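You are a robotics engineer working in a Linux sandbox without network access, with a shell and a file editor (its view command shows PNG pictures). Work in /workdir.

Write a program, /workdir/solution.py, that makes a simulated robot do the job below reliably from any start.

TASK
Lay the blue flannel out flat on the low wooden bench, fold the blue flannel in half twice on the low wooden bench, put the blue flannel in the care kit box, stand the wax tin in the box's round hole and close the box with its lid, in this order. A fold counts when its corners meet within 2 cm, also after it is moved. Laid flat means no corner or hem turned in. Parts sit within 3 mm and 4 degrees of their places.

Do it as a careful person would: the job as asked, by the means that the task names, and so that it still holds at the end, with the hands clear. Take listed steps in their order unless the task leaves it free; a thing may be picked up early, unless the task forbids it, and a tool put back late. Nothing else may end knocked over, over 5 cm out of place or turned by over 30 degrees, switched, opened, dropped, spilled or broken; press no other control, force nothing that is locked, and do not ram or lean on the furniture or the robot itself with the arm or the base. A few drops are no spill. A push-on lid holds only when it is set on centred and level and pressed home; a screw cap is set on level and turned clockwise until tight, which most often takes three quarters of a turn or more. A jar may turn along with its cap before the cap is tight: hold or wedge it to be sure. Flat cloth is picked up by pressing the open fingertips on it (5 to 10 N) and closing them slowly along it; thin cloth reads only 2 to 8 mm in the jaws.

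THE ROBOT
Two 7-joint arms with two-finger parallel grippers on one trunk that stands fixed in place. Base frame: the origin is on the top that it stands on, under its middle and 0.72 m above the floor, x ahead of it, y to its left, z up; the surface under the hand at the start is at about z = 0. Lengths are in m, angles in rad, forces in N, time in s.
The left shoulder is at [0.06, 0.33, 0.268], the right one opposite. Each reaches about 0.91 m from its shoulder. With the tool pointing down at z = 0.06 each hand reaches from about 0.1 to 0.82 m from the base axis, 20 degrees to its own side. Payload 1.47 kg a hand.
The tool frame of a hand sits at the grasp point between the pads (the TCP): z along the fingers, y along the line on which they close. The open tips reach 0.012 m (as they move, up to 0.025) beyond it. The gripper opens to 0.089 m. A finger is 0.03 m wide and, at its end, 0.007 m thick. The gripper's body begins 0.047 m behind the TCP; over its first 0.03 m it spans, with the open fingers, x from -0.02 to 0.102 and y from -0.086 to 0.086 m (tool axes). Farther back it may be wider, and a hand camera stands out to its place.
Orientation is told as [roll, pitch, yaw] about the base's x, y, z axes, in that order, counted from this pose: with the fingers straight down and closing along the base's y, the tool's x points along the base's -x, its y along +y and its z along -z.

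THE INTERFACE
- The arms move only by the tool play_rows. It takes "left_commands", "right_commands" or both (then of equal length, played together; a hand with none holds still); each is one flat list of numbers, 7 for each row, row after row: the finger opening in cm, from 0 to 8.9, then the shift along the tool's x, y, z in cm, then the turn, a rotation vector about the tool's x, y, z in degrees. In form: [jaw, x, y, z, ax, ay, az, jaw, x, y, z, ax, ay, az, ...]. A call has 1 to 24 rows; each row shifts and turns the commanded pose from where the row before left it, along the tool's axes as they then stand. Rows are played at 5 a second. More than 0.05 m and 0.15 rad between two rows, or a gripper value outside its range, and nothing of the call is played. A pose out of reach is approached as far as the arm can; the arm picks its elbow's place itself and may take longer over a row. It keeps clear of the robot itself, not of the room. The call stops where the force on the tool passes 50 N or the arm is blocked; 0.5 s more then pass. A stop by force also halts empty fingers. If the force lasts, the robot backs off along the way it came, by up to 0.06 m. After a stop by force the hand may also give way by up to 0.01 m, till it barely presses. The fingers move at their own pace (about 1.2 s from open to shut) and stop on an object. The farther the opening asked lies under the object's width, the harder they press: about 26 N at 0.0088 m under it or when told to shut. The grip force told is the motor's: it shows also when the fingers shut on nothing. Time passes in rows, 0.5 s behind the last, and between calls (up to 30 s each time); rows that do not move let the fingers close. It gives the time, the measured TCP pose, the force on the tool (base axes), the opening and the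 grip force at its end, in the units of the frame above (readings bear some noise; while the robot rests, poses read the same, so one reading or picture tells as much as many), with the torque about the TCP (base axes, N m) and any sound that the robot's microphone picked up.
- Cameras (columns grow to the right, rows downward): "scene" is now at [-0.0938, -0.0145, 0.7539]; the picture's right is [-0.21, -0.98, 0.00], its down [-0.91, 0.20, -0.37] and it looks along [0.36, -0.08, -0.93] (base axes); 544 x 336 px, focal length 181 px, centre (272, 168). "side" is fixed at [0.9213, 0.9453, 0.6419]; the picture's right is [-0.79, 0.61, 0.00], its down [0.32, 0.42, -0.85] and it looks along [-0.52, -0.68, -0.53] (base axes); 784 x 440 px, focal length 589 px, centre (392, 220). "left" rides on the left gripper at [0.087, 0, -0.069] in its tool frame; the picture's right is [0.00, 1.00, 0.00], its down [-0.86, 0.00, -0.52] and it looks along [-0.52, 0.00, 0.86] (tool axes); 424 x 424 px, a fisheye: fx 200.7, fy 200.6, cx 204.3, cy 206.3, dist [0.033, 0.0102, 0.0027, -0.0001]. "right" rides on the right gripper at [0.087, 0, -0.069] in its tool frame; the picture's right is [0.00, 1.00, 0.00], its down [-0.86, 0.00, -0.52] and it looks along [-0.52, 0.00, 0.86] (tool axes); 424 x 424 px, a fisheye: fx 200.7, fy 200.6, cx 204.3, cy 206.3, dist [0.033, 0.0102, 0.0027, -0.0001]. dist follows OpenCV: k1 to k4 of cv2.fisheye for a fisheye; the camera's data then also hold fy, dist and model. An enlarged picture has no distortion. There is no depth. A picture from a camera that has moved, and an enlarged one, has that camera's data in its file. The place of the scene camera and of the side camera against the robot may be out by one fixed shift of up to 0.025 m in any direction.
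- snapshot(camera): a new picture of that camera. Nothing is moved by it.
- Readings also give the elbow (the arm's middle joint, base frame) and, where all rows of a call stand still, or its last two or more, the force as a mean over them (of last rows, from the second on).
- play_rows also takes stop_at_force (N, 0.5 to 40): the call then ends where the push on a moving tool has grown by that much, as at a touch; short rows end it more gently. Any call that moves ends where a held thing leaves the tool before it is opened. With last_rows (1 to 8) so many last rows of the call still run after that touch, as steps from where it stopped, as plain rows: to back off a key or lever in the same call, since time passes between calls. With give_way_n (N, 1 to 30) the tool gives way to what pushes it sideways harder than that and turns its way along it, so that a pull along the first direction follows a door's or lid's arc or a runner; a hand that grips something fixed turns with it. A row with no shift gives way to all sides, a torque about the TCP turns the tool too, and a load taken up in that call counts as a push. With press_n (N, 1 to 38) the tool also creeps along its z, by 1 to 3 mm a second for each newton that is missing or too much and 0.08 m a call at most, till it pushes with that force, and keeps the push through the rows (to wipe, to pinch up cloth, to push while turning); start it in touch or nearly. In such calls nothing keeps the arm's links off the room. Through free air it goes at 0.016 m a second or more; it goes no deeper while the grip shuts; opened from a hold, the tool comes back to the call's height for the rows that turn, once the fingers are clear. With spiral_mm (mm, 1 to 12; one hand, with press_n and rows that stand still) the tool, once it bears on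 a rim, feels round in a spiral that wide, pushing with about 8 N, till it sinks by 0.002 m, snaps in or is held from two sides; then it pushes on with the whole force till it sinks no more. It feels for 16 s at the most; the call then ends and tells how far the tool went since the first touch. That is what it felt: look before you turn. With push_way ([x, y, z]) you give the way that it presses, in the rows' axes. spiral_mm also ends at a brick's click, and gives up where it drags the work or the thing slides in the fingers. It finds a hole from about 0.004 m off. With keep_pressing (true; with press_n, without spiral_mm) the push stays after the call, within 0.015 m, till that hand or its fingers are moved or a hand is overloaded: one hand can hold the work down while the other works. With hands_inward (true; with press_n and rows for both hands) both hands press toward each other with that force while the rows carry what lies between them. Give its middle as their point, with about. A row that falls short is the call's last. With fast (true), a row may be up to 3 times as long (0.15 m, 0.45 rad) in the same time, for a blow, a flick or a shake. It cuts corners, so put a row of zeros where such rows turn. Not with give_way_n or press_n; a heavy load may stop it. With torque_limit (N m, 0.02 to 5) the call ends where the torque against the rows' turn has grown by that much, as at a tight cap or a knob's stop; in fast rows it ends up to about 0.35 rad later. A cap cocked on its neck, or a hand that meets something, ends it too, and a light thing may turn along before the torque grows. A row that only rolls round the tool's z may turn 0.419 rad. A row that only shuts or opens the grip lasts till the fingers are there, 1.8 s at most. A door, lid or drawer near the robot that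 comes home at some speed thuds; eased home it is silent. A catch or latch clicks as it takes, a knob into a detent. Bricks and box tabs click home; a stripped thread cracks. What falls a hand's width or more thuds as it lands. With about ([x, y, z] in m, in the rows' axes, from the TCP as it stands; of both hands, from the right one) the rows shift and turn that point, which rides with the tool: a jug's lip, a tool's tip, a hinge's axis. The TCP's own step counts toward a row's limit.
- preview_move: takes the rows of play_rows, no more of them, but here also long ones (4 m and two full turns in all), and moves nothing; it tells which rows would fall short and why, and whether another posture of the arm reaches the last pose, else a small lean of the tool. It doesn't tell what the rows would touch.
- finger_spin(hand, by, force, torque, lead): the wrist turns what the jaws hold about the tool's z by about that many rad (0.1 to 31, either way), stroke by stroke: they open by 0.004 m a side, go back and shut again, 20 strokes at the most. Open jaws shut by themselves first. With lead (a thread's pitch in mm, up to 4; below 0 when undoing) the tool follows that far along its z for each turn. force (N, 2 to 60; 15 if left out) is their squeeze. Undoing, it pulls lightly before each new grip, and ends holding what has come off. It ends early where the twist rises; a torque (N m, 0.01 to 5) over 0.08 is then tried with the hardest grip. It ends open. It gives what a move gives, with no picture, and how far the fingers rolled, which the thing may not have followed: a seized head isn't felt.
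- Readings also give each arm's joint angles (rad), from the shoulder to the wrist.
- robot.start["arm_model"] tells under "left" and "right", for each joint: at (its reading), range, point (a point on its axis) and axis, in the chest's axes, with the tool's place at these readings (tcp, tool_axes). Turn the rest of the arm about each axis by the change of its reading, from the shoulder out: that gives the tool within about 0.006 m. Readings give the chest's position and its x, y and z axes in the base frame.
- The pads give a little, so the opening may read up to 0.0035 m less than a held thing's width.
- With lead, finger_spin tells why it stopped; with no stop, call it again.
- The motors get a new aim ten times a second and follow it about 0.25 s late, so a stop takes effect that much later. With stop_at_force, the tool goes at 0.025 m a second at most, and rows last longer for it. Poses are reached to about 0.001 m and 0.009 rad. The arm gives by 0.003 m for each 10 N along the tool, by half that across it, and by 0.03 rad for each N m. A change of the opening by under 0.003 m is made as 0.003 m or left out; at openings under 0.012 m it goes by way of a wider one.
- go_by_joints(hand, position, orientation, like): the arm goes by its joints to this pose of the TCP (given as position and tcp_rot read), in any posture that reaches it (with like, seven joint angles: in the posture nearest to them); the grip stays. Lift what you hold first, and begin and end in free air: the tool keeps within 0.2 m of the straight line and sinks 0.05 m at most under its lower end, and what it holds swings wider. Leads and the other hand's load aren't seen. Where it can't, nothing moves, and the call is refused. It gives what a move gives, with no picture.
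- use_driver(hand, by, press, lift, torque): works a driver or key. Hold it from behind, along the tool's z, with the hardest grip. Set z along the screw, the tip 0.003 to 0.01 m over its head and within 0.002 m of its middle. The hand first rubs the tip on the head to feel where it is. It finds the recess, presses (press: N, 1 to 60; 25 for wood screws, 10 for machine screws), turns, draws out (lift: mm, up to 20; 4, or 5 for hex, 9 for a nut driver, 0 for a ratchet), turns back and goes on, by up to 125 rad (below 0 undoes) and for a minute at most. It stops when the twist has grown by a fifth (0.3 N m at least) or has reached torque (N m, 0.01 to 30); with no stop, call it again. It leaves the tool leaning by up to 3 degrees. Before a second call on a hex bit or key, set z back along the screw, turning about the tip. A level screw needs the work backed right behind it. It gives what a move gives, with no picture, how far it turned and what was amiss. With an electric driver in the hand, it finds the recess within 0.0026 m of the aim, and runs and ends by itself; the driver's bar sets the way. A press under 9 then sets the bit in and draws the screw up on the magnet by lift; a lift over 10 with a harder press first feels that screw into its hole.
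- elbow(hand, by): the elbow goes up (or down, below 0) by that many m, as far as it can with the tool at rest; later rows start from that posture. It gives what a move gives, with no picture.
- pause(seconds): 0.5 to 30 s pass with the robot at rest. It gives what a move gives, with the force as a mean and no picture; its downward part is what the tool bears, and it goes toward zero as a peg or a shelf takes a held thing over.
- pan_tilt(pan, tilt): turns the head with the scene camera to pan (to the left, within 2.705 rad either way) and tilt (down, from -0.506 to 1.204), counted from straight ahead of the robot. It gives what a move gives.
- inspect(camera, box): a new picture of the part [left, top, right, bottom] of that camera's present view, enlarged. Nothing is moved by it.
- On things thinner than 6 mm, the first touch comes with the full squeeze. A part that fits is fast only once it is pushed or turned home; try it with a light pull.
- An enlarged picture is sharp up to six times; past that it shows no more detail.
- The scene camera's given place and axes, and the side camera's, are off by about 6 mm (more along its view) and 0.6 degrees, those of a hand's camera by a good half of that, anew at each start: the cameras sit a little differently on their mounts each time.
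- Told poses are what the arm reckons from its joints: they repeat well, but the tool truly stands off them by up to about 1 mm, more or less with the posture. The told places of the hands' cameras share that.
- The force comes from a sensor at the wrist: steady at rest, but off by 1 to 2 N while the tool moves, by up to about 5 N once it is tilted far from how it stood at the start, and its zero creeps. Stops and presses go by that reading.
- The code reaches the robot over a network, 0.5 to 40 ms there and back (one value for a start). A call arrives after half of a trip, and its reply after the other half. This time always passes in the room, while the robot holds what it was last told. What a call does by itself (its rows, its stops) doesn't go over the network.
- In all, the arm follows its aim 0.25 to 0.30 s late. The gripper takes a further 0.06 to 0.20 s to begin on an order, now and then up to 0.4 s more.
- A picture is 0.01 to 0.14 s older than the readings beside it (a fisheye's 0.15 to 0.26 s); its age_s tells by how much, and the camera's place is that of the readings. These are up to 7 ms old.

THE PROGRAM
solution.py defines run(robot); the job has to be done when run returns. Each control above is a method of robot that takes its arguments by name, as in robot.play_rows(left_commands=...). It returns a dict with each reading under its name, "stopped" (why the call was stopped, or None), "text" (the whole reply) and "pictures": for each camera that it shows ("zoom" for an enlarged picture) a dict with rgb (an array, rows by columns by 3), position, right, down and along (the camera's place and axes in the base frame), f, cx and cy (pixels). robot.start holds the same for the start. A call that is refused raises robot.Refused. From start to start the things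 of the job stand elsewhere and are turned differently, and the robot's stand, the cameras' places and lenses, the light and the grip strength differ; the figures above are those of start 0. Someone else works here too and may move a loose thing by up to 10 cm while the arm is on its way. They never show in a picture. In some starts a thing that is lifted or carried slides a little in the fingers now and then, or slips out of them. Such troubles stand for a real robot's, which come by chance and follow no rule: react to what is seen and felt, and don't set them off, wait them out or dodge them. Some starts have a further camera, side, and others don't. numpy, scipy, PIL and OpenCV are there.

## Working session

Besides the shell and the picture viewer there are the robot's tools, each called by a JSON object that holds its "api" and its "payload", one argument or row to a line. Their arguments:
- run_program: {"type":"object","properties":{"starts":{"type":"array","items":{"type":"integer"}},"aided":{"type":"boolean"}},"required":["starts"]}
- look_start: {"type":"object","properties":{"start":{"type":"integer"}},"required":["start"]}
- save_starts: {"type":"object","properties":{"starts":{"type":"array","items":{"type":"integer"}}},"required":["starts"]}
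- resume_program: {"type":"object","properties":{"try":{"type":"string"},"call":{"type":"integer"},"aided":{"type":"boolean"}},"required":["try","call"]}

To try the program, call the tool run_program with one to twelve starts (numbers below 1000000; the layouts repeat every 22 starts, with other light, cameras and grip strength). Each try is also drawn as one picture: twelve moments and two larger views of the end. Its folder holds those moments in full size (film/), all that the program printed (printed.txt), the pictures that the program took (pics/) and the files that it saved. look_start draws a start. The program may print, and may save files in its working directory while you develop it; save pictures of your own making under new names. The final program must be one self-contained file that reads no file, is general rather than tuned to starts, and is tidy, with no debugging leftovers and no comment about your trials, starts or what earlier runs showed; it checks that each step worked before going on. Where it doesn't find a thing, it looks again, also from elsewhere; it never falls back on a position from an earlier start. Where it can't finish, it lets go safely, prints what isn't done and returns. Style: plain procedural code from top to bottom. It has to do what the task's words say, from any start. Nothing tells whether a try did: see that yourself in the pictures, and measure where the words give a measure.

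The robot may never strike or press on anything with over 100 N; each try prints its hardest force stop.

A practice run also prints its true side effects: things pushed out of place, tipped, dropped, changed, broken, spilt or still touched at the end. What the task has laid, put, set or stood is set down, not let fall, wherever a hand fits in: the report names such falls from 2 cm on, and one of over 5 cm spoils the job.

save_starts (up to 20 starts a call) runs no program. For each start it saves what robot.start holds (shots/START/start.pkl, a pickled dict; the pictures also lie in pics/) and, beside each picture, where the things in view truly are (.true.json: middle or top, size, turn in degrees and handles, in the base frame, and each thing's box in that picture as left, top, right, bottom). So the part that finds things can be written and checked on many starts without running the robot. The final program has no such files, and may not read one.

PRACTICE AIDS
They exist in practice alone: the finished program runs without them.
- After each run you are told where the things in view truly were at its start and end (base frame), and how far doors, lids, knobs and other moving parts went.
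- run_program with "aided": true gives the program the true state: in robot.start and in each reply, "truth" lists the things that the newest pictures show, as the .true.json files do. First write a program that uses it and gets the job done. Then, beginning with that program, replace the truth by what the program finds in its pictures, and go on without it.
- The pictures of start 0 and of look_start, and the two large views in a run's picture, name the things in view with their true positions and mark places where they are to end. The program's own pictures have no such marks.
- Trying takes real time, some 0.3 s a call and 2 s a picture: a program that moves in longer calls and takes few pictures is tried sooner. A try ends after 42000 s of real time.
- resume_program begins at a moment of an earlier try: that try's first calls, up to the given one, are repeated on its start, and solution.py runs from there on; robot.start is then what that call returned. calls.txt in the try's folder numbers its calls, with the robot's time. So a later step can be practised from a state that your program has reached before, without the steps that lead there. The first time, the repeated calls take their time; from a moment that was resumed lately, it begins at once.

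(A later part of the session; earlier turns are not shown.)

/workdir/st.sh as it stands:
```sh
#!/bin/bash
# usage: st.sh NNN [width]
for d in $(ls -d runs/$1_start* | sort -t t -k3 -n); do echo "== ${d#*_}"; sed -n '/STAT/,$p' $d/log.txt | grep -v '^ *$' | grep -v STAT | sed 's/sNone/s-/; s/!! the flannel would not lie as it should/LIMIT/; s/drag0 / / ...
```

{"api": "run_program", "payload": {
  "starts": [110,111,113,114,117,119,120,121,122,123,126,129],
  "aided": true
}}

```text
start 110: the program ran to its end; ended at 260 s after 184 calls; force stops 0; side effects: none; picture: runs/069_start110/film.png
truly, at the start (base frame, m): blue flannel middle [0.418, 0.038, 0.019], its own corners [[0.378, -0.034, 0.003], [0.475, 0.015, 0.002], [0.465, 0.14, 0.003], [0.331, 0.003, 0.003]], 28% lying open; low wooden bench top [0.297, 0.099, 0.0], turned 45.0 degrees; care kit box inside top [0.711, 0.159, 0.005], turned 45.0 degrees; red wax tin middle [0.146, -0.088, 0.016], turned 47.0 degrees; maple box lid middle [0.263, -0.256, 0.018], turned 51.0 degrees; care kit box middle [0.686, 0.184, 0.022], turned 45.0 degrees
truly, at the end (base frame, m): blue flannel middle [0.298, 0.012, 0.005], its own corners [[0.247, 0.074, 0.001], [0.221, 0.069, 0.018], [0.193, 0.068, 0.011], [0.246, 0.076, 0.004]], 30% lying open; low wooden bench top [0.297, 0.099, 0.0], turned 45.0 degrees; care kit box inside top [0.711, 0.159, 0.005], turned 45.0 degrees; red wax tin middle [0.146, -0.088, 0.016], turned 47.0 degrees; maple box lid middle [0.263, -0.256, 0.018], turned 51.0 degrees

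start 111: the program ran to its end; ended at 274 s after 192 calls; force stops 0; side effects: none; picture: runs/069_start111/film.png
truly, at the start (base frame, m): blue flannel middle [0.445, 0.057, 0.017], its own corners [[0.433, -0.042, 0.017], [0.512, 0.041, 0.001], [0.443, 0.183, 0.001], [0.349, 0.013, 0.002]], 29% lying open; low wooden bench top [0.297, 0.17, 0.0], turned 45.0 degrees; care kit box inside top [0.711, 0.23, 0.005], turned 45.0 degrees; red wax tin middle [0.124, -0.018, 0.016], turned 48.0 degrees; maple box lid middle [0.24, -0.173, 0.018], turned -57.0 degrees; care kit box middle [0.686, 0.255, 0.022], turned 45.0 degrees
truly, at the end (base frame, m): blue flannel middle [0.707, 0.237, 0.009], its own corners [[0.621, 0.255, 0.006], [0.612, 0.249, 0.024], [0.595, 0.237, 0.015], [0.621, 0.254, 0.008]], 28% lying open; low wooden bench top [0.297, 0.17, 0.0], turned 45.0 degrees; care kit box inside top [0.711, 0.23, 0.005], turned 45.0 degrees; red wax tin middle [0.124, -0.018, 0.016], turned 48.0 degrees; maple box lid middle [0.24, -0.189, 0.018], turned -61.0 degrees; care kit box middle [0.686, 0.255, 0.022], turned 45.0 degrees

start 113: the program ran to its end; ended at 235 s after 160 calls; force stops 0; side effects: none; picture: runs/069_start113/film.png
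truly, at the start (base frame, m): blue flannel middle [0.4, 0.069, 0.018], its own corners [[0.364, 0.0, 0.001], [0.463, 0.044, 0.002], [0.459, 0.157, 0.008], [0.289, 0.061, 0.003]], 29% lying open; low wooden bench top [0.297, 0.17, 0.0], turned 45.0 degrees; care kit box inside top [0.711, 0.23, 0.005], turned 45.0 degrees; red wax tin middle [0.145, -0.007, 0.016], turned 48.0 degrees; maple box lid middle [0.27, -0.169, 0.018], turned 124.0 degrees; care kit box middle [0.686, 0.254, 0.022], turned 45.0 degrees
truly, at the end (base frame, m): blue flannel middle [0.359, 0.229, 0.001], its own corners [[0.355, 0.022, 0.002], [0.561, 0.228, 0.001], [0.362, 0.437, 0.001], [0.156, 0.238, 0.004]], 99% lying open; low wooden bench top [0.297, 0.17, 0.0], turned 45.0 degrees; care kit box inside top [0.711, 0.23, 0.005], turned 45.0 degrees; red wax tin middle [0.145, -0.007, 0.016], turned 48.0 degrees; maple box lid middle [0.27, -0.169, 0.018], turned 124.0 degrees; care kit box middle [0.686, 0.254, 0.022], turned 45.0 degrees; maple neck middle [0.516, 0.192, -0.222], turned 45.0 degrees; neck parts board middle [0.364, 0.187, -0.247], turned 45.0 degrees; red tape gun middle [-0.231, 0.095, 0.029], turned 45.0 degrees

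start 114: the program ran to its end; ended at 242 s after 172 calls; force stops 0; side effects: none; picture: runs/069_start114/film.png
truly, at the start (base frame, m): blue flannel middle [0.422, 0.048, 0.018], its own corners [[0.391, -0.03, 0.001], [0.489, 0.018, 0.002], [0.463, 0.152, 0.001], [0.304, 0.021, 0.003]], 30% lying open; low wooden bench top [0.297, 0.17, 0.0], turned 45.0 degrees; care kit box inside top [0.711, 0.23, 0.005], turned 45.0 degrees; red wax tin middle [0.112, -0.02, 0.016], turned 52.0 degrees; maple box lid middle [0.215, -0.185, 0.018], turned 138.0 degrees; care kit box middle [0.686, 0.254, 0.022], turned 45.0 degrees
truly, at the end (base frame, m): blue flannel middle [0.301, 0.063, 0.004], its own corners [[0.242, 0.116, 0.001], [0.215, 0.095, 0.012], [0.196, 0.106, 0.011], [0.243, 0.118, 0.002]], 30% lying open; low wooden bench top [0.297, 0.17, 0.0], turned 45.0 degrees; care kit box inside top [0.711, 0.23, 0.005], turned 45.0 degrees; red wax tin middle [0.112, -0.02, 0.016], turned 52.0 degrees; maple box lid middle [0.215, -0.185, 0.018], turned 138.0 degrees

start 117: the program ran to its end; ended at 227 s after 153 calls; force stops 0; side effects: none; picture: runs/069_start117/film.png
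truly, at the start (base frame, m): blue flannel middle [0.428, 0.034, 0.019], its own corners [[0.406, -0.042, 0.001], [0.485, 0.033, 0.002], [0.453, 0.134, 0.003], [0.337, -0.018, 0.003]], 28% lying open; low wooden bench top [0.297, 0.17, 0.0], turned 45.0 degrees; care kit box inside top [0.711, 0.23, 0.005], turned 45.0 degrees; red wax tin middle [0.124, -0.022, 0.016], turned 55.0 degrees; maple box lid middle [0.24, -0.205, 0.018], turned 54.0 degrees; care kit box middle [0.686, 0.254, 0.022], turned 45.0 degrees
truly, at the end (base frame, m): blue flannel middle [0.316, 0.165, 0.001], its own corners [[0.325, -0.042, 0.003], [0.528, 0.176, 0.002], [0.297, 0.366, 0.001], [0.112, 0.16, 0.01]], 98% lying open; low wooden bench top [0.297, 0.17, 0.0], turned 45.0 degrees; care kit box inside top [0.711, 0.23, 0.005], turned 45.0 degrees; red wax tin middle [0.124, -0.022, 0.016], turned 55.0 degrees; maple box lid middle [0.24, -0.205, 0.018], turned 54.0 degrees; care kit box middle [0.686, 0.254, 0.022], turned 45.0 degrees

start 119: the program ran to its end; ended at 242 s after 172 calls; force stops 0; side effects: none; picture: runs/069_start119/film.png
truly, at the start (base frame, m): blue flannel middle [0.452, 0.018, 0.017], its own corners [[0.446, -0.073, 0.01], [0.518, 0.008, 0.001], [0.46, 0.121, 0.001], [0.353, -0.056, 0.002]], 30% lying open; low wooden bench top [0.297, 0.17, 0.0], turned 45.0 degrees; care kit box inside top [0.711, 0.23, 0.005], turned 45.0 degrees; red wax tin middle [0.13, -0.007, 0.016], turned 59.0 degrees; maple box lid middle [0.264, -0.189, 0.018], turned -18.0 degrees; care kit box middle [0.686, 0.254, 0.022], turned 45.0 degrees
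truly, at the end (base frame, m): blue flannel middle [0.293, 0.076, 0.004], its own corners [[0.233, 0.13, 0.001], [0.191, 0.117, 0.009], [0.183, 0.113, 0.008], [0.234, 0.131, 0.002]], 30% lying open; low wooden bench top [0.297, 0.17, 0.0], turned 45.0 degrees; care kit box inside top [0.711, 0.23, 0.005], turned 45.0 degrees; red wax tin middle [0.13, -0.007, 0.016], turned 59.0 degrees; maple box lid middle [0.264, -0.189, 0.018], turned -18.0 degrees

start 120: the program ran to its end; ended at 432 s after 304 calls; force stops 0; side effects: none; picture: runs/069_start120/film.png
truly, at the start (base frame, m): blue flannel middle [0.425, 0.058, 0.017], its own corners [[0.41, -0.025, 0.001], [0.492, 0.045, 0.002], [0.458, 0.158, 0.017], [0.316, -0.005, 0.004]], 32% lying open; low wooden bench top [0.297, 0.099, 0.0], turned 45.0 degrees; care kit box inside top [0.711, 0.159, 0.005], turned 45.0 degrees; red wax tin middle [0.132, -0.084, 0.016], turned 35.0 degrees; maple box lid middle [0.3, -0.265, 0.018], turned 140.0 degrees; care kit box middle [0.686, 0.184, 0.022], turned 45.0 degrees
truly, at the end (base frame, m): blue flannel middle [0.404, 0.017, 0.002], its own corners [[0.252, 0.079, 0.001], [0.542, 0.088, 0.001], [0.554, 0.087, 0.009], [0.258, 0.082, 0.001]], 51% lying open; low wooden bench top [0.297, 0.099, 0.0], turned 45.0 degrees; care kit box inside top [0.711, 0.159, 0.005], turned 45.0 degrees; red wax tin middle [0.132, -0.084, 0.016], turned 35.0 degrees; maple box lid middle [0.3, -0.265, 0.018], turned 140.0 degrees; care kit box middle [0.686, 0.184, 0.022], turned 45.0 degrees

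start 121: the program ran to its end; ended at 253 s after 187 calls; force stops 0; side effects: none; picture: runs/069_start121/film.png
truly, at the start (base frame, m): blue flannel middle [0.455, 0.08, 0.018], its own corners [[0.439, -0.001, 0.006], [0.512, 0.077, 0.001], [0.465, 0.193, 0.001], [0.364, 0.019, 0.004]], 30% lying open; low wooden bench top [0.297, 0.17, 0.0], turned 45.0 degrees; care kit box inside top [0.711, 0.23, 0.005], turned 45.0 degrees; red wax tin middle [0.124, -0.026, 0.016], turned 47.0 degrees; maple box lid middle [0.26, -0.179, 0.018], turned 114.0 degrees; care kit box middle [0.686, 0.254, 0.022], turned 45.0 degrees
truly, at the end (base frame, m): blue flannel middle [0.307, 0.075, 0.005], its own corners [[0.235, 0.128, 0.001], [0.234, 0.114, 0.014], [0.208, 0.113, 0.013], [0.235, 0.131, 0.002]], 28% lying open; low wooden bench top [0.297, 0.17, 0.0], turned 45.0 degrees; care kit box inside top [0.711, 0.23, 0.005], turned 45.0 degrees; red wax tin middle [0.124, -0.026, 0.016], turned 47.0 degrees; maple box lid middle [0.26, -0.179, 0.018], turned 114.0 degrees

start 122: the program ran to its end; ended at 219 s after 156 calls; force stops 0; side effects: none; picture: runs/069_start122/film.png
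truly, at the start (base frame, m): blue flannel middle [0.47, 0.024, 0.017], its own corners [[0.439, -0.069, 0.006], [0.533, -0.004, 0.002], [0.523, 0.118, 0.016], [0.35, -0.02, 0.002]], 34% lying open; low wooden bench top [0.332, 0.134, 0.0], turned 45.0 degrees; care kit box inside top [0.746, 0.194, 0.005], turned 45.0 degrees; red wax tin middle [0.159, -0.041, 0.016], turned 52.0 degrees; maple box lid middle [0.28, -0.232, 0.018], turned -58.0 degrees
truly, at the end (base frame, m): blue flannel middle [0.358, 0.181, 0.001], its own corners [[0.358, -0.027, 0.003], [0.565, 0.183, 0.002], [0.357, 0.388, 0.005], [0.149, 0.182, 0.003]], 99% lying open; low wooden bench top [0.332, 0.134, 0.0], turned 45.0 degrees; care kit box inside top [0.746, 0.194, 0.005], turned 45.0 degrees; red wax tin middle [0.159, -0.041, 0.016], turned 52.0 degrees; maple box lid middle [0.28, -0.232, 0.018], turned -58.0 degrees; care kit box middle [0.721, 0.219, 0.022], turned 45.0 degrees; maple neck middle [0.551, 0.156, -0.222], turned 45.0 degrees; red tape gun middle [-0.196, 0.059, 0.029], turned 45.0 degrees; neck parts board middle [0.4, 0.152, -0.247], turned 45.0 degrees

start 123: the program ran to its end; ended at 274 s after 195 calls; force stops 0; side effects: none; picture: runs/069_start123/film.png
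truly, at the start (base frame, m): blue flannel middle [0.359, 0.099, 0.017], its own corners [[0.329, 0.005, 0.008], [0.42, 0.082, 0.002], [0.388, 0.195, 0.003], [0.251, 0.062, 0.002]], 28% lying open; low wooden bench top [0.297, 0.17, 0.0], turned 45.0 degrees; care kit box inside top [0.711, 0.23, 0.005], turned 45.0 degrees; red wax tin middle [0.126, -0.011, 0.016], turned 74.0 degrees; maple box lid middle [0.22, -0.223, 0.018], turned 43.0 degrees
truly, at the end (base frame, m): blue flannel middle [0.707, 0.235, 0.01], its own corners [[0.619, 0.257, 0.006], [0.615, 0.242, 0.024], [0.596, 0.229, 0.016], [0.619, 0.256, 0.007]], 28% lying open; low wooden bench top [0.297, 0.17, 0.0], turned 45.0 degrees; care kit box inside top [0.711, 0.23, 0.005], turned 45.0 degrees; red wax tin middle [0.126, -0.011, 0.016], turned 74.0 degrees; maple box lid middle [0.22, -0.223, 0.018], turned 43.0 degrees; care kit box middle [0.686, 0.254, 0.022], turned 45.0 degrees

start 126: the program ran to its end; ended at 276 s after 181 calls; force stops 0; side effects: none; picture: runs/069_start126/film.png
truly, at the start (base frame, m): blue flannel middle [0.466, 0.123, 0.018], its own corners [[0.442, 0.03, 0.017], [0.528, 0.11, 0.002], [0.445, 0.237, 0.001], [0.373, 0.084, 0.002]], 25% lying open; low wooden bench top [0.297, 0.17, 0.0], turned 45.0 degrees; care kit box inside top [0.711, 0.23, 0.005], turned 45.0 degrees; red wax tin middle [0.122, -0.017, 0.016], turned 72.0 degrees; maple box lid middle [0.218, -0.18, 0.018], turned 143.0 degrees
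truly, at the end (base frame, m): blue flannel middle [0.302, 0.06, 0.004], its own corners [[0.244, 0.117, 0.001], [0.213, 0.102, 0.006], [0.19, 0.099, 0.006], [0.246, 0.119, 0.002]], 30% lying open; low wooden bench top [0.297, 0.17, 0.0], turned 45.0 degrees; care kit box inside top [0.711, 0.23, 0.005], turned 45.0 degrees; red wax tin middle [0.122, -0.017, 0.016], turned 72.0 degrees; maple box lid middle [0.215, -0.19, 0.018], turned 142.0 degrees

start 129: the program ran to its end; ended at 223 s after 146 calls; force stops 0; side effects: none; picture: runs/069_start129/film.png
truly, at the start (base frame, m): blue flannel middle [0.397, 0.089, 0.02], its own corners [[0.34, 0.014, 0.004], [0.447, 0.05, 0.002], [0.472, 0.181, 0.001], [0.303, 0.084, 0.003]], 30% lying open; low wooden bench top [0.297, 0.17, 0.0], turned 45.0 degrees; care kit box inside top [0.711, 0.23, 0.005], turned 45.0 degrees; red wax tin middle [0.146, -0.015, 0.016], turned 47.0 degrees; maple box lid middle [0.211, -0.226, 0.018], turned 46.0 degrees
truly, at the end (base frame, m): blue flannel middle [0.298, 0.022, 0.005], its own corners [[0.242, 0.08, 0.001], [0.216, 0.075, 0.017], [0.206, 0.08, 0.015], [0.242, 0.083, 0.002]], 29% lying open; low wooden bench top [0.297, 0.17, 0.0], turned 45.0 degrees; care kit box inside top [0.711, 0.23, 0.005], turned 45.0 degrees; red wax tin middle [0.146, -0.015, 0.016], turned 47.0 degrees; maple box lid middle [0.211, -0.226, 0.018], turned 46.0 degrees
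```

```bash
cd /workdir && ./st.sh 069 250 | head -150
```

```text
== start110
 29s s- a0.28 [ 60 109] o0.28 z56: (l2* r3) tease l2(60,26):70 
 57s s- a0.35 [ 96 105] o0.37 z50: (l2* r3) (60,56)z-0.6 l2.7 (60,60)z-0.2 r2.7 span257 
 126s s- a0.96 D23/15 [278 284 285 286] o0.97 z14: hem0 299 lx:41/rx:41 
 147s s0 a0.98 D14/12 [287 288 293 293] o0.98 z9: diag 13 in45 pull8.4 
 166s s0 a1.00 D4/3 [289 294 294 295] o1.00 z10: diag 13 in45 pull5.4 
 186s s0 a1.00 D-0/-2 [289 293 294 296] o1.00 z10: way-81 turn-37 tip0.35 l2.7/r2.7 sym-131,-131,123,132 l2.7/r2.7 
 226s s1 a0.52 [ 5 10] o0.52 z11: hem l axis8 bite44 
      l step3.0 z-2.0 out-0.11 side0.15 r step3.0 z-1.7 out0.13 side-0.02 
      l step3.6 z-1.8 out0.00 side0.10 r step2.6 z-1.3 out0.07 side-0.04 
    pressed w51.1/50.7 top11 0(-5 -3 z1) 1(-300 -6 z1) 2(-302 -3 z1) 3(-7 -1 z11) l3.1/r5.1 
    taken w3.1/5.1 top29 0(-9 -2 z1) 1(-259 -9 z2) 2(-260 -6 z15) 3(-12 0 z11) 
    lifted w3.1/5.1 top48 0(-9 -2 z1) 1(-255 -7 z22) 2(-256 -4 z35) 3(-12 0 z11) 
    over w3.1/5.1 top127 0(-9 -2 z1) 1(-108 -4 z101) 2(-108 -1 z114) 3(-12 0 z11) 
    down w3.1/5.1 top41 0(-14 -5 z1) 1(-9 -5 z14) 2(-10 -2 z27) 3(-13 -2 z2) 
 260s s- a0.30 [55] o0.30 z24: L180 0(-20 -1 z1) 1(6 -2 z18) 2(34 1 z11) 3(-20 1 z4) !! the flannel doesn't lie neatly
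== start111
 31s s- a0.29 [102 116] o0.29 z60: (l2* r3)drag38 tease r3(60,30):54 
 65s s- a0.36 [ 88 121 157 188] o0.36 z59: (l2* r3) (60,54)z-0.4 l2.4 (60,60)z0.2 r3.2 span251 
 131s s- a0.98 D20/18 [279 287 288 292] o0.96 z10: hem0 297 lx:40/rx:40 
 154s s0 a0.99 D20/20 [288 288 293 294] o1.00 z7: diag 13 in45 pull11.1 
 173s s0 a0.99 D-2/-2 [287 290 293 293] o0.98 z8: way-75 turn-30 tip0.35 l2.7/r2.7 sym-129,-128,127,130 l2.7/r2.7 
 213s s1 a0.51 [4 4] o0.51 z10: hem l axis15 bite30 
      l step3.0 z0.4 out-0.03 side-0.00 r step3.0 z0.3 out0.08 side-0.05 
      l step3.2 z0.5 out0.12 side0.09 r step2.8 z0.8 out0.22 side-0.09 
      l step2.9 z0.9 out0.14 side0.10 r step2.1 z0.6 out0.11 side0.00 
      l step2.5 z0.6 out0.10 side0.07 r step1.7 z0.4 out0.13 side-0.07 
    pressed w35.9/36.5 top10 0(-0 0 z1) 1(-296 -4 z1) 2(-298 -1 z2) 3(-3 2 z2) l4.9/r1.9 
    taken w4.9/1.9 top18 0(-1 0 z1) 1(-271 -5 z1) 2(-272 -0 z5) 3(-4 3 z2) 
    lifted w4.9/1.9 top38 0(-1 0 z1) 1(-268 -2 z19) 2(-268 2 z24) 3(-4 3 z2) 
    over w4.9/1.9 top116 0(-1 0 z1) 1(-114 -3 z97) 2(-113 3 z103) 3(-4 3 z2) 
    down w4.9/1.9 top28 0(-7 1 z1) 1(-9 -3 z10) 2(-9 2 z15) 3(-10 2 z2) 
 247s s2 a0.29 [35] o0.29 z20: L167 0(-13 -1 z1) 1(9 -1 z16) 2(19 2 z10) 3(-15 0 z2) l9.7 
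    scooped w9.7 top27 0(-13 -2 z1) 1(9 -0 z16) 2(19 3 z10) 3(-15 -0 z2) 
    lifted w3.5 top57 0(-12 -2 z1) 1(6 -0 z17) 2(20 3 z10) 3(-14 -1 z2) 
 274s s3 a0.28 [33] o0.28 z29: L166 0(-11 -2 z6) 1(-0 0 z24) 2(20 4 z15) 3(-10 -3 z8)
== start113
 30s s- a0.30 [ 97 108] o0.29 z58: (l2* r3)drag35 tease l2(60,28):70 tease r3(60,16):70 share0.62 
 63s s- a0.34 [118 119] o0.33 z57: (lx r1*)drag458 tease r1(22,24):70 
 96s s- a0.39 [120 144 164 211] o0.39 z56: (l2* r3) (24,46)z-0.2 l3.1 (60,44)z0.8 r3.1 span245 
 174s s- a0.93 D29/28 [265 278 289 294] o0.92 z15: hem0 268 lx:42/rx:42 
 197s s- a0.97 D30/28 [268 292 293 296] o0.96 z15: hem1 271 lx:42/rx:33 
 218s s0 a0.99 D26/25 [285 286 294 295] o0.96 z8: diag 13 in45 pull12.5 LIMIT
== start114
 29s s- a0.30 [101 109] o0.30 z57: (l2* r3) tease l2(60,50):70 
 57s s- a0.38 [107 113] o0.38 z47: (l2* r3) (60,60)z0.5 l2.7 (60,60)z0.0 r2.7 span257 
 128s s- a0.98 D20/15 [279 283 286 289] o0.97 z15: hem0 304 lx:40/rx:40 
 150s s0 a1.00 D19/19 [286 287 292 294] o1.00 z7: diag 13 in45 pull10.6 
 170s s0 a1.00 D-1/-1 [286 293 294 294] o0.98 z8: way-75 turn-30 tip0.35 l3.2/r2.7 sym-131,-130,125,129 l2.7/r2.7 
 210s s1 a0.52 [2 6] o0.52 z11: hem l axis14 bite30 
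      l step3.0 z0.8 out0.02 side-0.00 r step3.0 z0.2 out0.03 side-0.04 
    pressed w36.5/35.9 top10 0(-3 -0 z1) 1(-298 -7 z1) 2(-299 -2 z1) 3(-3 -0 z3) l6.5/r2.7 
    taken w6.5/2.7 top18 0(-7 -1 z1) 1(-275 -9 z1) 2(-274 -4 z3) 3(-8 -1 z3) 
    lifted w5.1/1.9 top35 0(-6 -1 z1) 1(-271 -7 z19) 2(-271 -0 z21) 3(-7 -1 z3) 
    over w5.1/1.9 top114 0(-5 -2 z1) 1(-114 -9 z98) 2(-114 -1 z101) 3(-6 -2 z3) 
    down w5.1/1.9 top29 0(-4 -2 z1) 1(-9 -7 z12) 2(-8 -1 z15) 3(-5 -1 z1) 
 242s s- a0.30 [49] o0.30 z18: L176 0(-19 2 z1) 1(12 -11 z12) 2(28 4 z11) 3(-21 4 z2) !! the flannel doesn't lie neatly
== start117
 32s s- a0.28 [ 73 106] o0.28 z55: (l2* r3) tease l2(60,26):70 
 59s s- a0.35 [ 87 106] o0.36 z51: (l2* r3) (60,36)z0.4 l2.4 (60,60)z0.2 r2.8 span250 
 124s s- a0.93 D30/20 [265 274 286 293] o0.92 z28: hem0 290 lx:52/rx:52 refused 
 151s s- a1.00 D34/23 [284 286 288 292] o0.98 z11: diag 13 in45 pull11.8 
 171s s- a0.99 D10/-0 [282 286 290 291] o0.97 z11: hem1 291 lx:30/r0:30 
 190s s- a0.99 D17/7 [279 284 291 295] o0.97 z12: hem2 293 lx:29/rx:29 
 212s s- a0.99 D-1/-8 [275 291 293 296] o0.98 z10: hem1 293 lx:29/r0:29 LIMIT
== start119
 31s s- a0.30 [ 95 109] o0.30 z62: (l2* r3)drag25 tease l2(38,30):70 
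 59s s- a0.36 [106 108] o0.36 z47: (l2* r3) (60,56)z0.3 l2.4 (60,60)z-0.4 r2.4 span257 
 117s s- a0.98 D21/18 [274 285 287 294] o0.97 z14: hem0 302 lx:27/rx:43 
 142s s0 a0.99 D23/22 [286 287 294 295] o0.98 z7: diag 13 in45 pull11.5 
 164s s0 a0.99 D-1/-2 [287 293 293 294] o0.98 z8: way-71 turn-30 tip0.35 l2.9/r2.9 sym-130,-129,126,130 l2.9/r2.9 
 203s s1 a0.52 [2 4] o0.52 z12: hem l axis19 bite44 
      l step3.0 z-1.1 out0.09 side0.10 r step3.0 z-2.0 out-0.05 side-0.08 
      l step2.8 z-0.9 out-0.02 side0.05 r step3.3 z-1.7 out0.18 side0.03 
      l step3.0 z-0.9 out0.15 side0.08 r step2.7 z-1.6 out0.24 side-0.09 
      l step2.5 z-0.8 out0.07 side0.10 r step1.9 z-1.8 out0.12 side0.11 
    pressed w50.4/50.8 top11 0(-2 1 z1) 1(-298 -5 z1) 2(-296 1 z1) 3(-3 1 z3) l6.4/r4.8 
    taken w6.4/4.8 top21 0(-4 2 z1) 1(-269 -5 z0) 2(-260 -0 z1) 3(-6 2 z3) 
    lifted w5.9/4.8 top37 0(-2 2 z1) 1(-264 -5 z6) 2(-255 -3 z31) 3(-4 2 z3) 
    over w4.8/4.8 top117 0(-3 2 z1) 1(-115 -6 z82) 2(-109 -4 z110) 3(-4 2 z3) 
    down w4.8/4.8 top31 0(-5 2 z1) 1(-23 -6 z11) 2(-8 -4 z24) 3(-7 4 z1) 
 241s s- a0.30 [54] o0.30 z18: L175 0(-24 -0 z1) 1(20 1 z9) 2(29 -0 z8) 3(-25 0 z2) !! the flannel doesn't lie neatly
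== start120
 28s s- a0.33 [ 96 108] o0.32 z53: (l2 r3*) tease l2(42,38):70 tease r3(60,46):70 share0.50 
 66s s- a0.35 [111 115] o0.35 z49: (l2* r3) (32,44)z-1.4 l3.1 (60,46)z-0.1 r2.7 span262 
 138s s- a0.88 [219 286 291 294] o0.86 z31: hem0 303 lx:24/rx:63 
 166s s- a0.98 D16/20 [272 292 294 295] o0.96 z17: hem1 296 lx:27/rx:27 
 187s s0 a1.01 D8/9 [290 292 295 296] o0.99 z8: diag 13 in45 pull7.4 
 210s s0 a1.01 D-1/-1 [290 293 294 294] o0.99 z7: way-85 turn-37 tip0.35 l4.7/r2.7 sym-129,-129,130,132 l2.3/r2.7 
 251s s1 a0.52 [2 3] o0.51 z11: hem l axis5 bite30 
      l step3.0 z-0.0 out-0.02 side0.10 r step3.0 z0.5 out0.11 side-0.05 
      l step3.2 z-0.0 out0.07 side0.07 r step2.7 z0.7 out0.16 side0.03 
      l step3.1 z0.4 out0.12 side-0.02 r step2.2 z0.7 out0.12 side-0.04 
      l step2.7 z0.0 out0.04 side0.03 r step1.8 z0.7 out-0.01 side0.11 
    pressed w36.3/35.9 top10 0(-2 1 z1) 1(-296 1 z1) 2(-296 2 z2) 3(-3 1 z3) l2.0/r3.5 
    taken w2.0/3.5 top21 0(-3 1 z1) 1(-271 -3 z1) 2(-271 -5 z14) 3(-4 1 z3) 
    lifted w2.0/1.6 top35 0(-3 1 z1) 1(-294 -8 z1) 2(-268 -2 z33) 3(-4 1 z3) 
      l step3.0 z-0.0 out-0.01 side0.07 
    pressed w36.7/1.6 top22 0(-3 1 z1) 1(-296 -6 z1) 2(-298 -8 z6) 3(-4 1 z3) l2.3 
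    taken w2.3/1.6 top28 0(-5 4 z1) 1(-274 -6 z9) 2(-276 -7 z25) 3(-7 4 z3) 
    lifted w2.3/1.6 top47 0(-5 4 z1) 1(-268 -4 z28) 2(-268 -4 z44) 3(-7 4 z3) 
      l step3.0 z-0.1 out-0.03 side0.04 
      l step3.2 z0.2 out0.11 side0.07 
      l step2.9 z0.1 out0.09 side0.09 
      l step2.7 z0.2 out0.10 side0.11 
    pressed w36.3/1.6 top22 0(-5 4 z1) 1(-295 -5 z2) 2(-301 -8 z4) 3(-7 4 z3) l1.6 
    taken w1.6/1.6 top29 0(-6 5 z1) 1(-272 -4 z1) 2(-274 -8 z29) 3(-8 5 z3) 
    lifted w1.6/1.6 top49 0(-6 5 z1) 1(-296 -3 z3) 2(-268 -6 z49) 3(-8 5 z3) !! the fingers got a poor bite 
 338s s1 a0.52 [3 7] o0.51 z13: hem l axis4 bite30 
      l step3.0 z-0.1 out-0.02 side0.12 r step3.0 z0.6 out0.10 side-0.02 
      l step3.2 z-0.0 out0.02 side0.07 r step2.7 z0.3 out0.15 side-0.04 
      l step3.2 z0.3 out0.09 side-0.05 r step2.3 z0.5 out0.19 side-0.14 
      l step3.0 z0.2 out0.11 side-0.04 r step1.6 z0.3 out0.05 side0.05 
    pressed w35.9/36.3 top14 0(-1 1 z1) 1(-293 -7 z1) 2(-298 -11 z4) 3(-3 2 z3) l2.3/r4.7 
    taken w2.3/4.7 top29 0(-2 2 z1) 1(-270 -9 z9) 2(-272 -12 z24) 3(-5 3 z3) 
    lifted w2.3/4.3 top46 0(-1 2 z1) 1(-267 -7 z28) 2(-267 -10 z44) 3(-4 4 z3) 
      l step3.0 z-0.3 out-0.05 side0.06 
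      l step3.3 z-0.1 out0.09 side0.05 
      l step3.0 z-0.1 out0.08 side0.04 
      l step2.8 z0.4 out0.16 side-0.07 
    pressed w36.3/4.3 top31 0(-1 3 z1) 1(-291 -12 z5) 2(-288 -14 z24) 3(-4 4 z2) l5.9 
    taken w5.9/4.3 top31 0(-1 3 z1) 1(-271 -9 z15) 2(-272 -10 z29) 3(-5 5 z2) 
    lifted w2.3/4.3 top50 0(-1 3 z1) 1(-266 -9 z34) 2(-266 -10 z48) 3(-5 5 z2) 
      l step3.0 z-0.1 out-0.02 side0.10 
      l step3.2 z0.2 out0.03 side0.04 
    pressed w36.3/4.3 top32 0(-1 3 z1) 1(-295 -14 z5) 2(-289 -15 z25) 3(-5 5 z2) l3.9 
    taken w3.9/4.3 top33 0(-2 4 z1) 1(-272 -15 z13) 2(-275 -13 z30) 3(-8 6 z2) 
    lifted w2.3/4.3 top51 0(-2 4 z1) 1(-267 -14 z33) 2(-266 -11 z49) 3(-8 6 z2) !! the fingers got a poor bite 
 432s s- a0.52 [ 7 14] o0.51 z14: !! the flannel doesn't lie neatly
== start121
 29s s- a0.31 [ 78 107] o0.30 z55: (l2* r3) tease l2(60,32):70 
 56s s- a0.38 [104 104] o0.39 z47: (l2* r3) (60,60)z0.7 l2.4 (60,60)z0.1 r2.9 span262 
 124s s- a0.97 D22/18 [279 285 286 293] o0.96 z12: hem0 301 lx:40/rx:40 
 146s s0 a1.00 D20/19 [286 290 294 296] o0.98 z7: diag 13 in45 pull10.5 
 164s s0 a1.02 D2/-1 [292 294 295 296] o1.00 z7: way-75 turn-30 tip0.35 l2.9/r2.9 sym-130,-129,130,131 l2.9/r2.9 
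 204s s1 a0.53 [2 6] o0.52 z11: hem l axis16 bite30 
      l step3.0 z1.2 out-0.06 side0.05 r step3.0 z0.4 out0.03 side-0.05 
      l step3.4 z1.5 out0.11 side0.14 r step3.0 z0.8 out0.19 side-0.04 
      l step3.0 z1.6 out0.14 side0.11 r step2.4 z0.8 out0.14 side-0.07 
      l step2.6 z1.5 out0.03 side-0.03 r step2.0 z0.7 out0.15 side-0.05 
    pressed w36.4/36.0 top10 0(-4 -1 z1) 1(-297 -3 z1) 2(-299 3 z1) 3(-4 1 z2) l2.4/r1.9 
    taken w2.4/1.9 top18 0(-4 -0 z1) 1(-277 -7 z0) 2(-272 0 z2) 3(-5 0 z2) 
    lifted w2.4/1.9 top35 0(-4 -0 z1) 1(-297 -5 z1) 2(-269 3 z20) 3(-5 0 z2) 
      l step3.0 z1.6 out-0.00 side0.06 
    pressed w36.4/1.9 top17 0(-4 -0 z1) 1(-299 -5 z1) 2(-286 -4 z2) 3(-6 1 z2) l4.3 
    taken w4.3/1.9 top19 0(-7 2 z1) 1(-276 -11 z1) 2(-275 -7 z5) 3(-8 4 z2) 
    lifted w3.6/1.9 top36 0(-7 2 z1) 1(-270 -10 z17) 2(-269 -4 z23) 3(-8 4 z2) 
    over w3.6/1.9 top115 0(-7 2 z1) 1(-114 -12 z97) 2(-112 -6 z103) 3(-8 4 z2) 
    down w4.0/1.9 top27 0(-8 3 z1) 1(-10 -13 z10) 2(-8 -8 z15) 3(-10 5 z2) 
 253s s- a0.29 [34] o0.28 z25: L172 0(-8 4 z1) 1(-4 -9 z14) 2(22 -3 z13) 3(-9 7 z2) !! the flannel doesn't lie neatly
```

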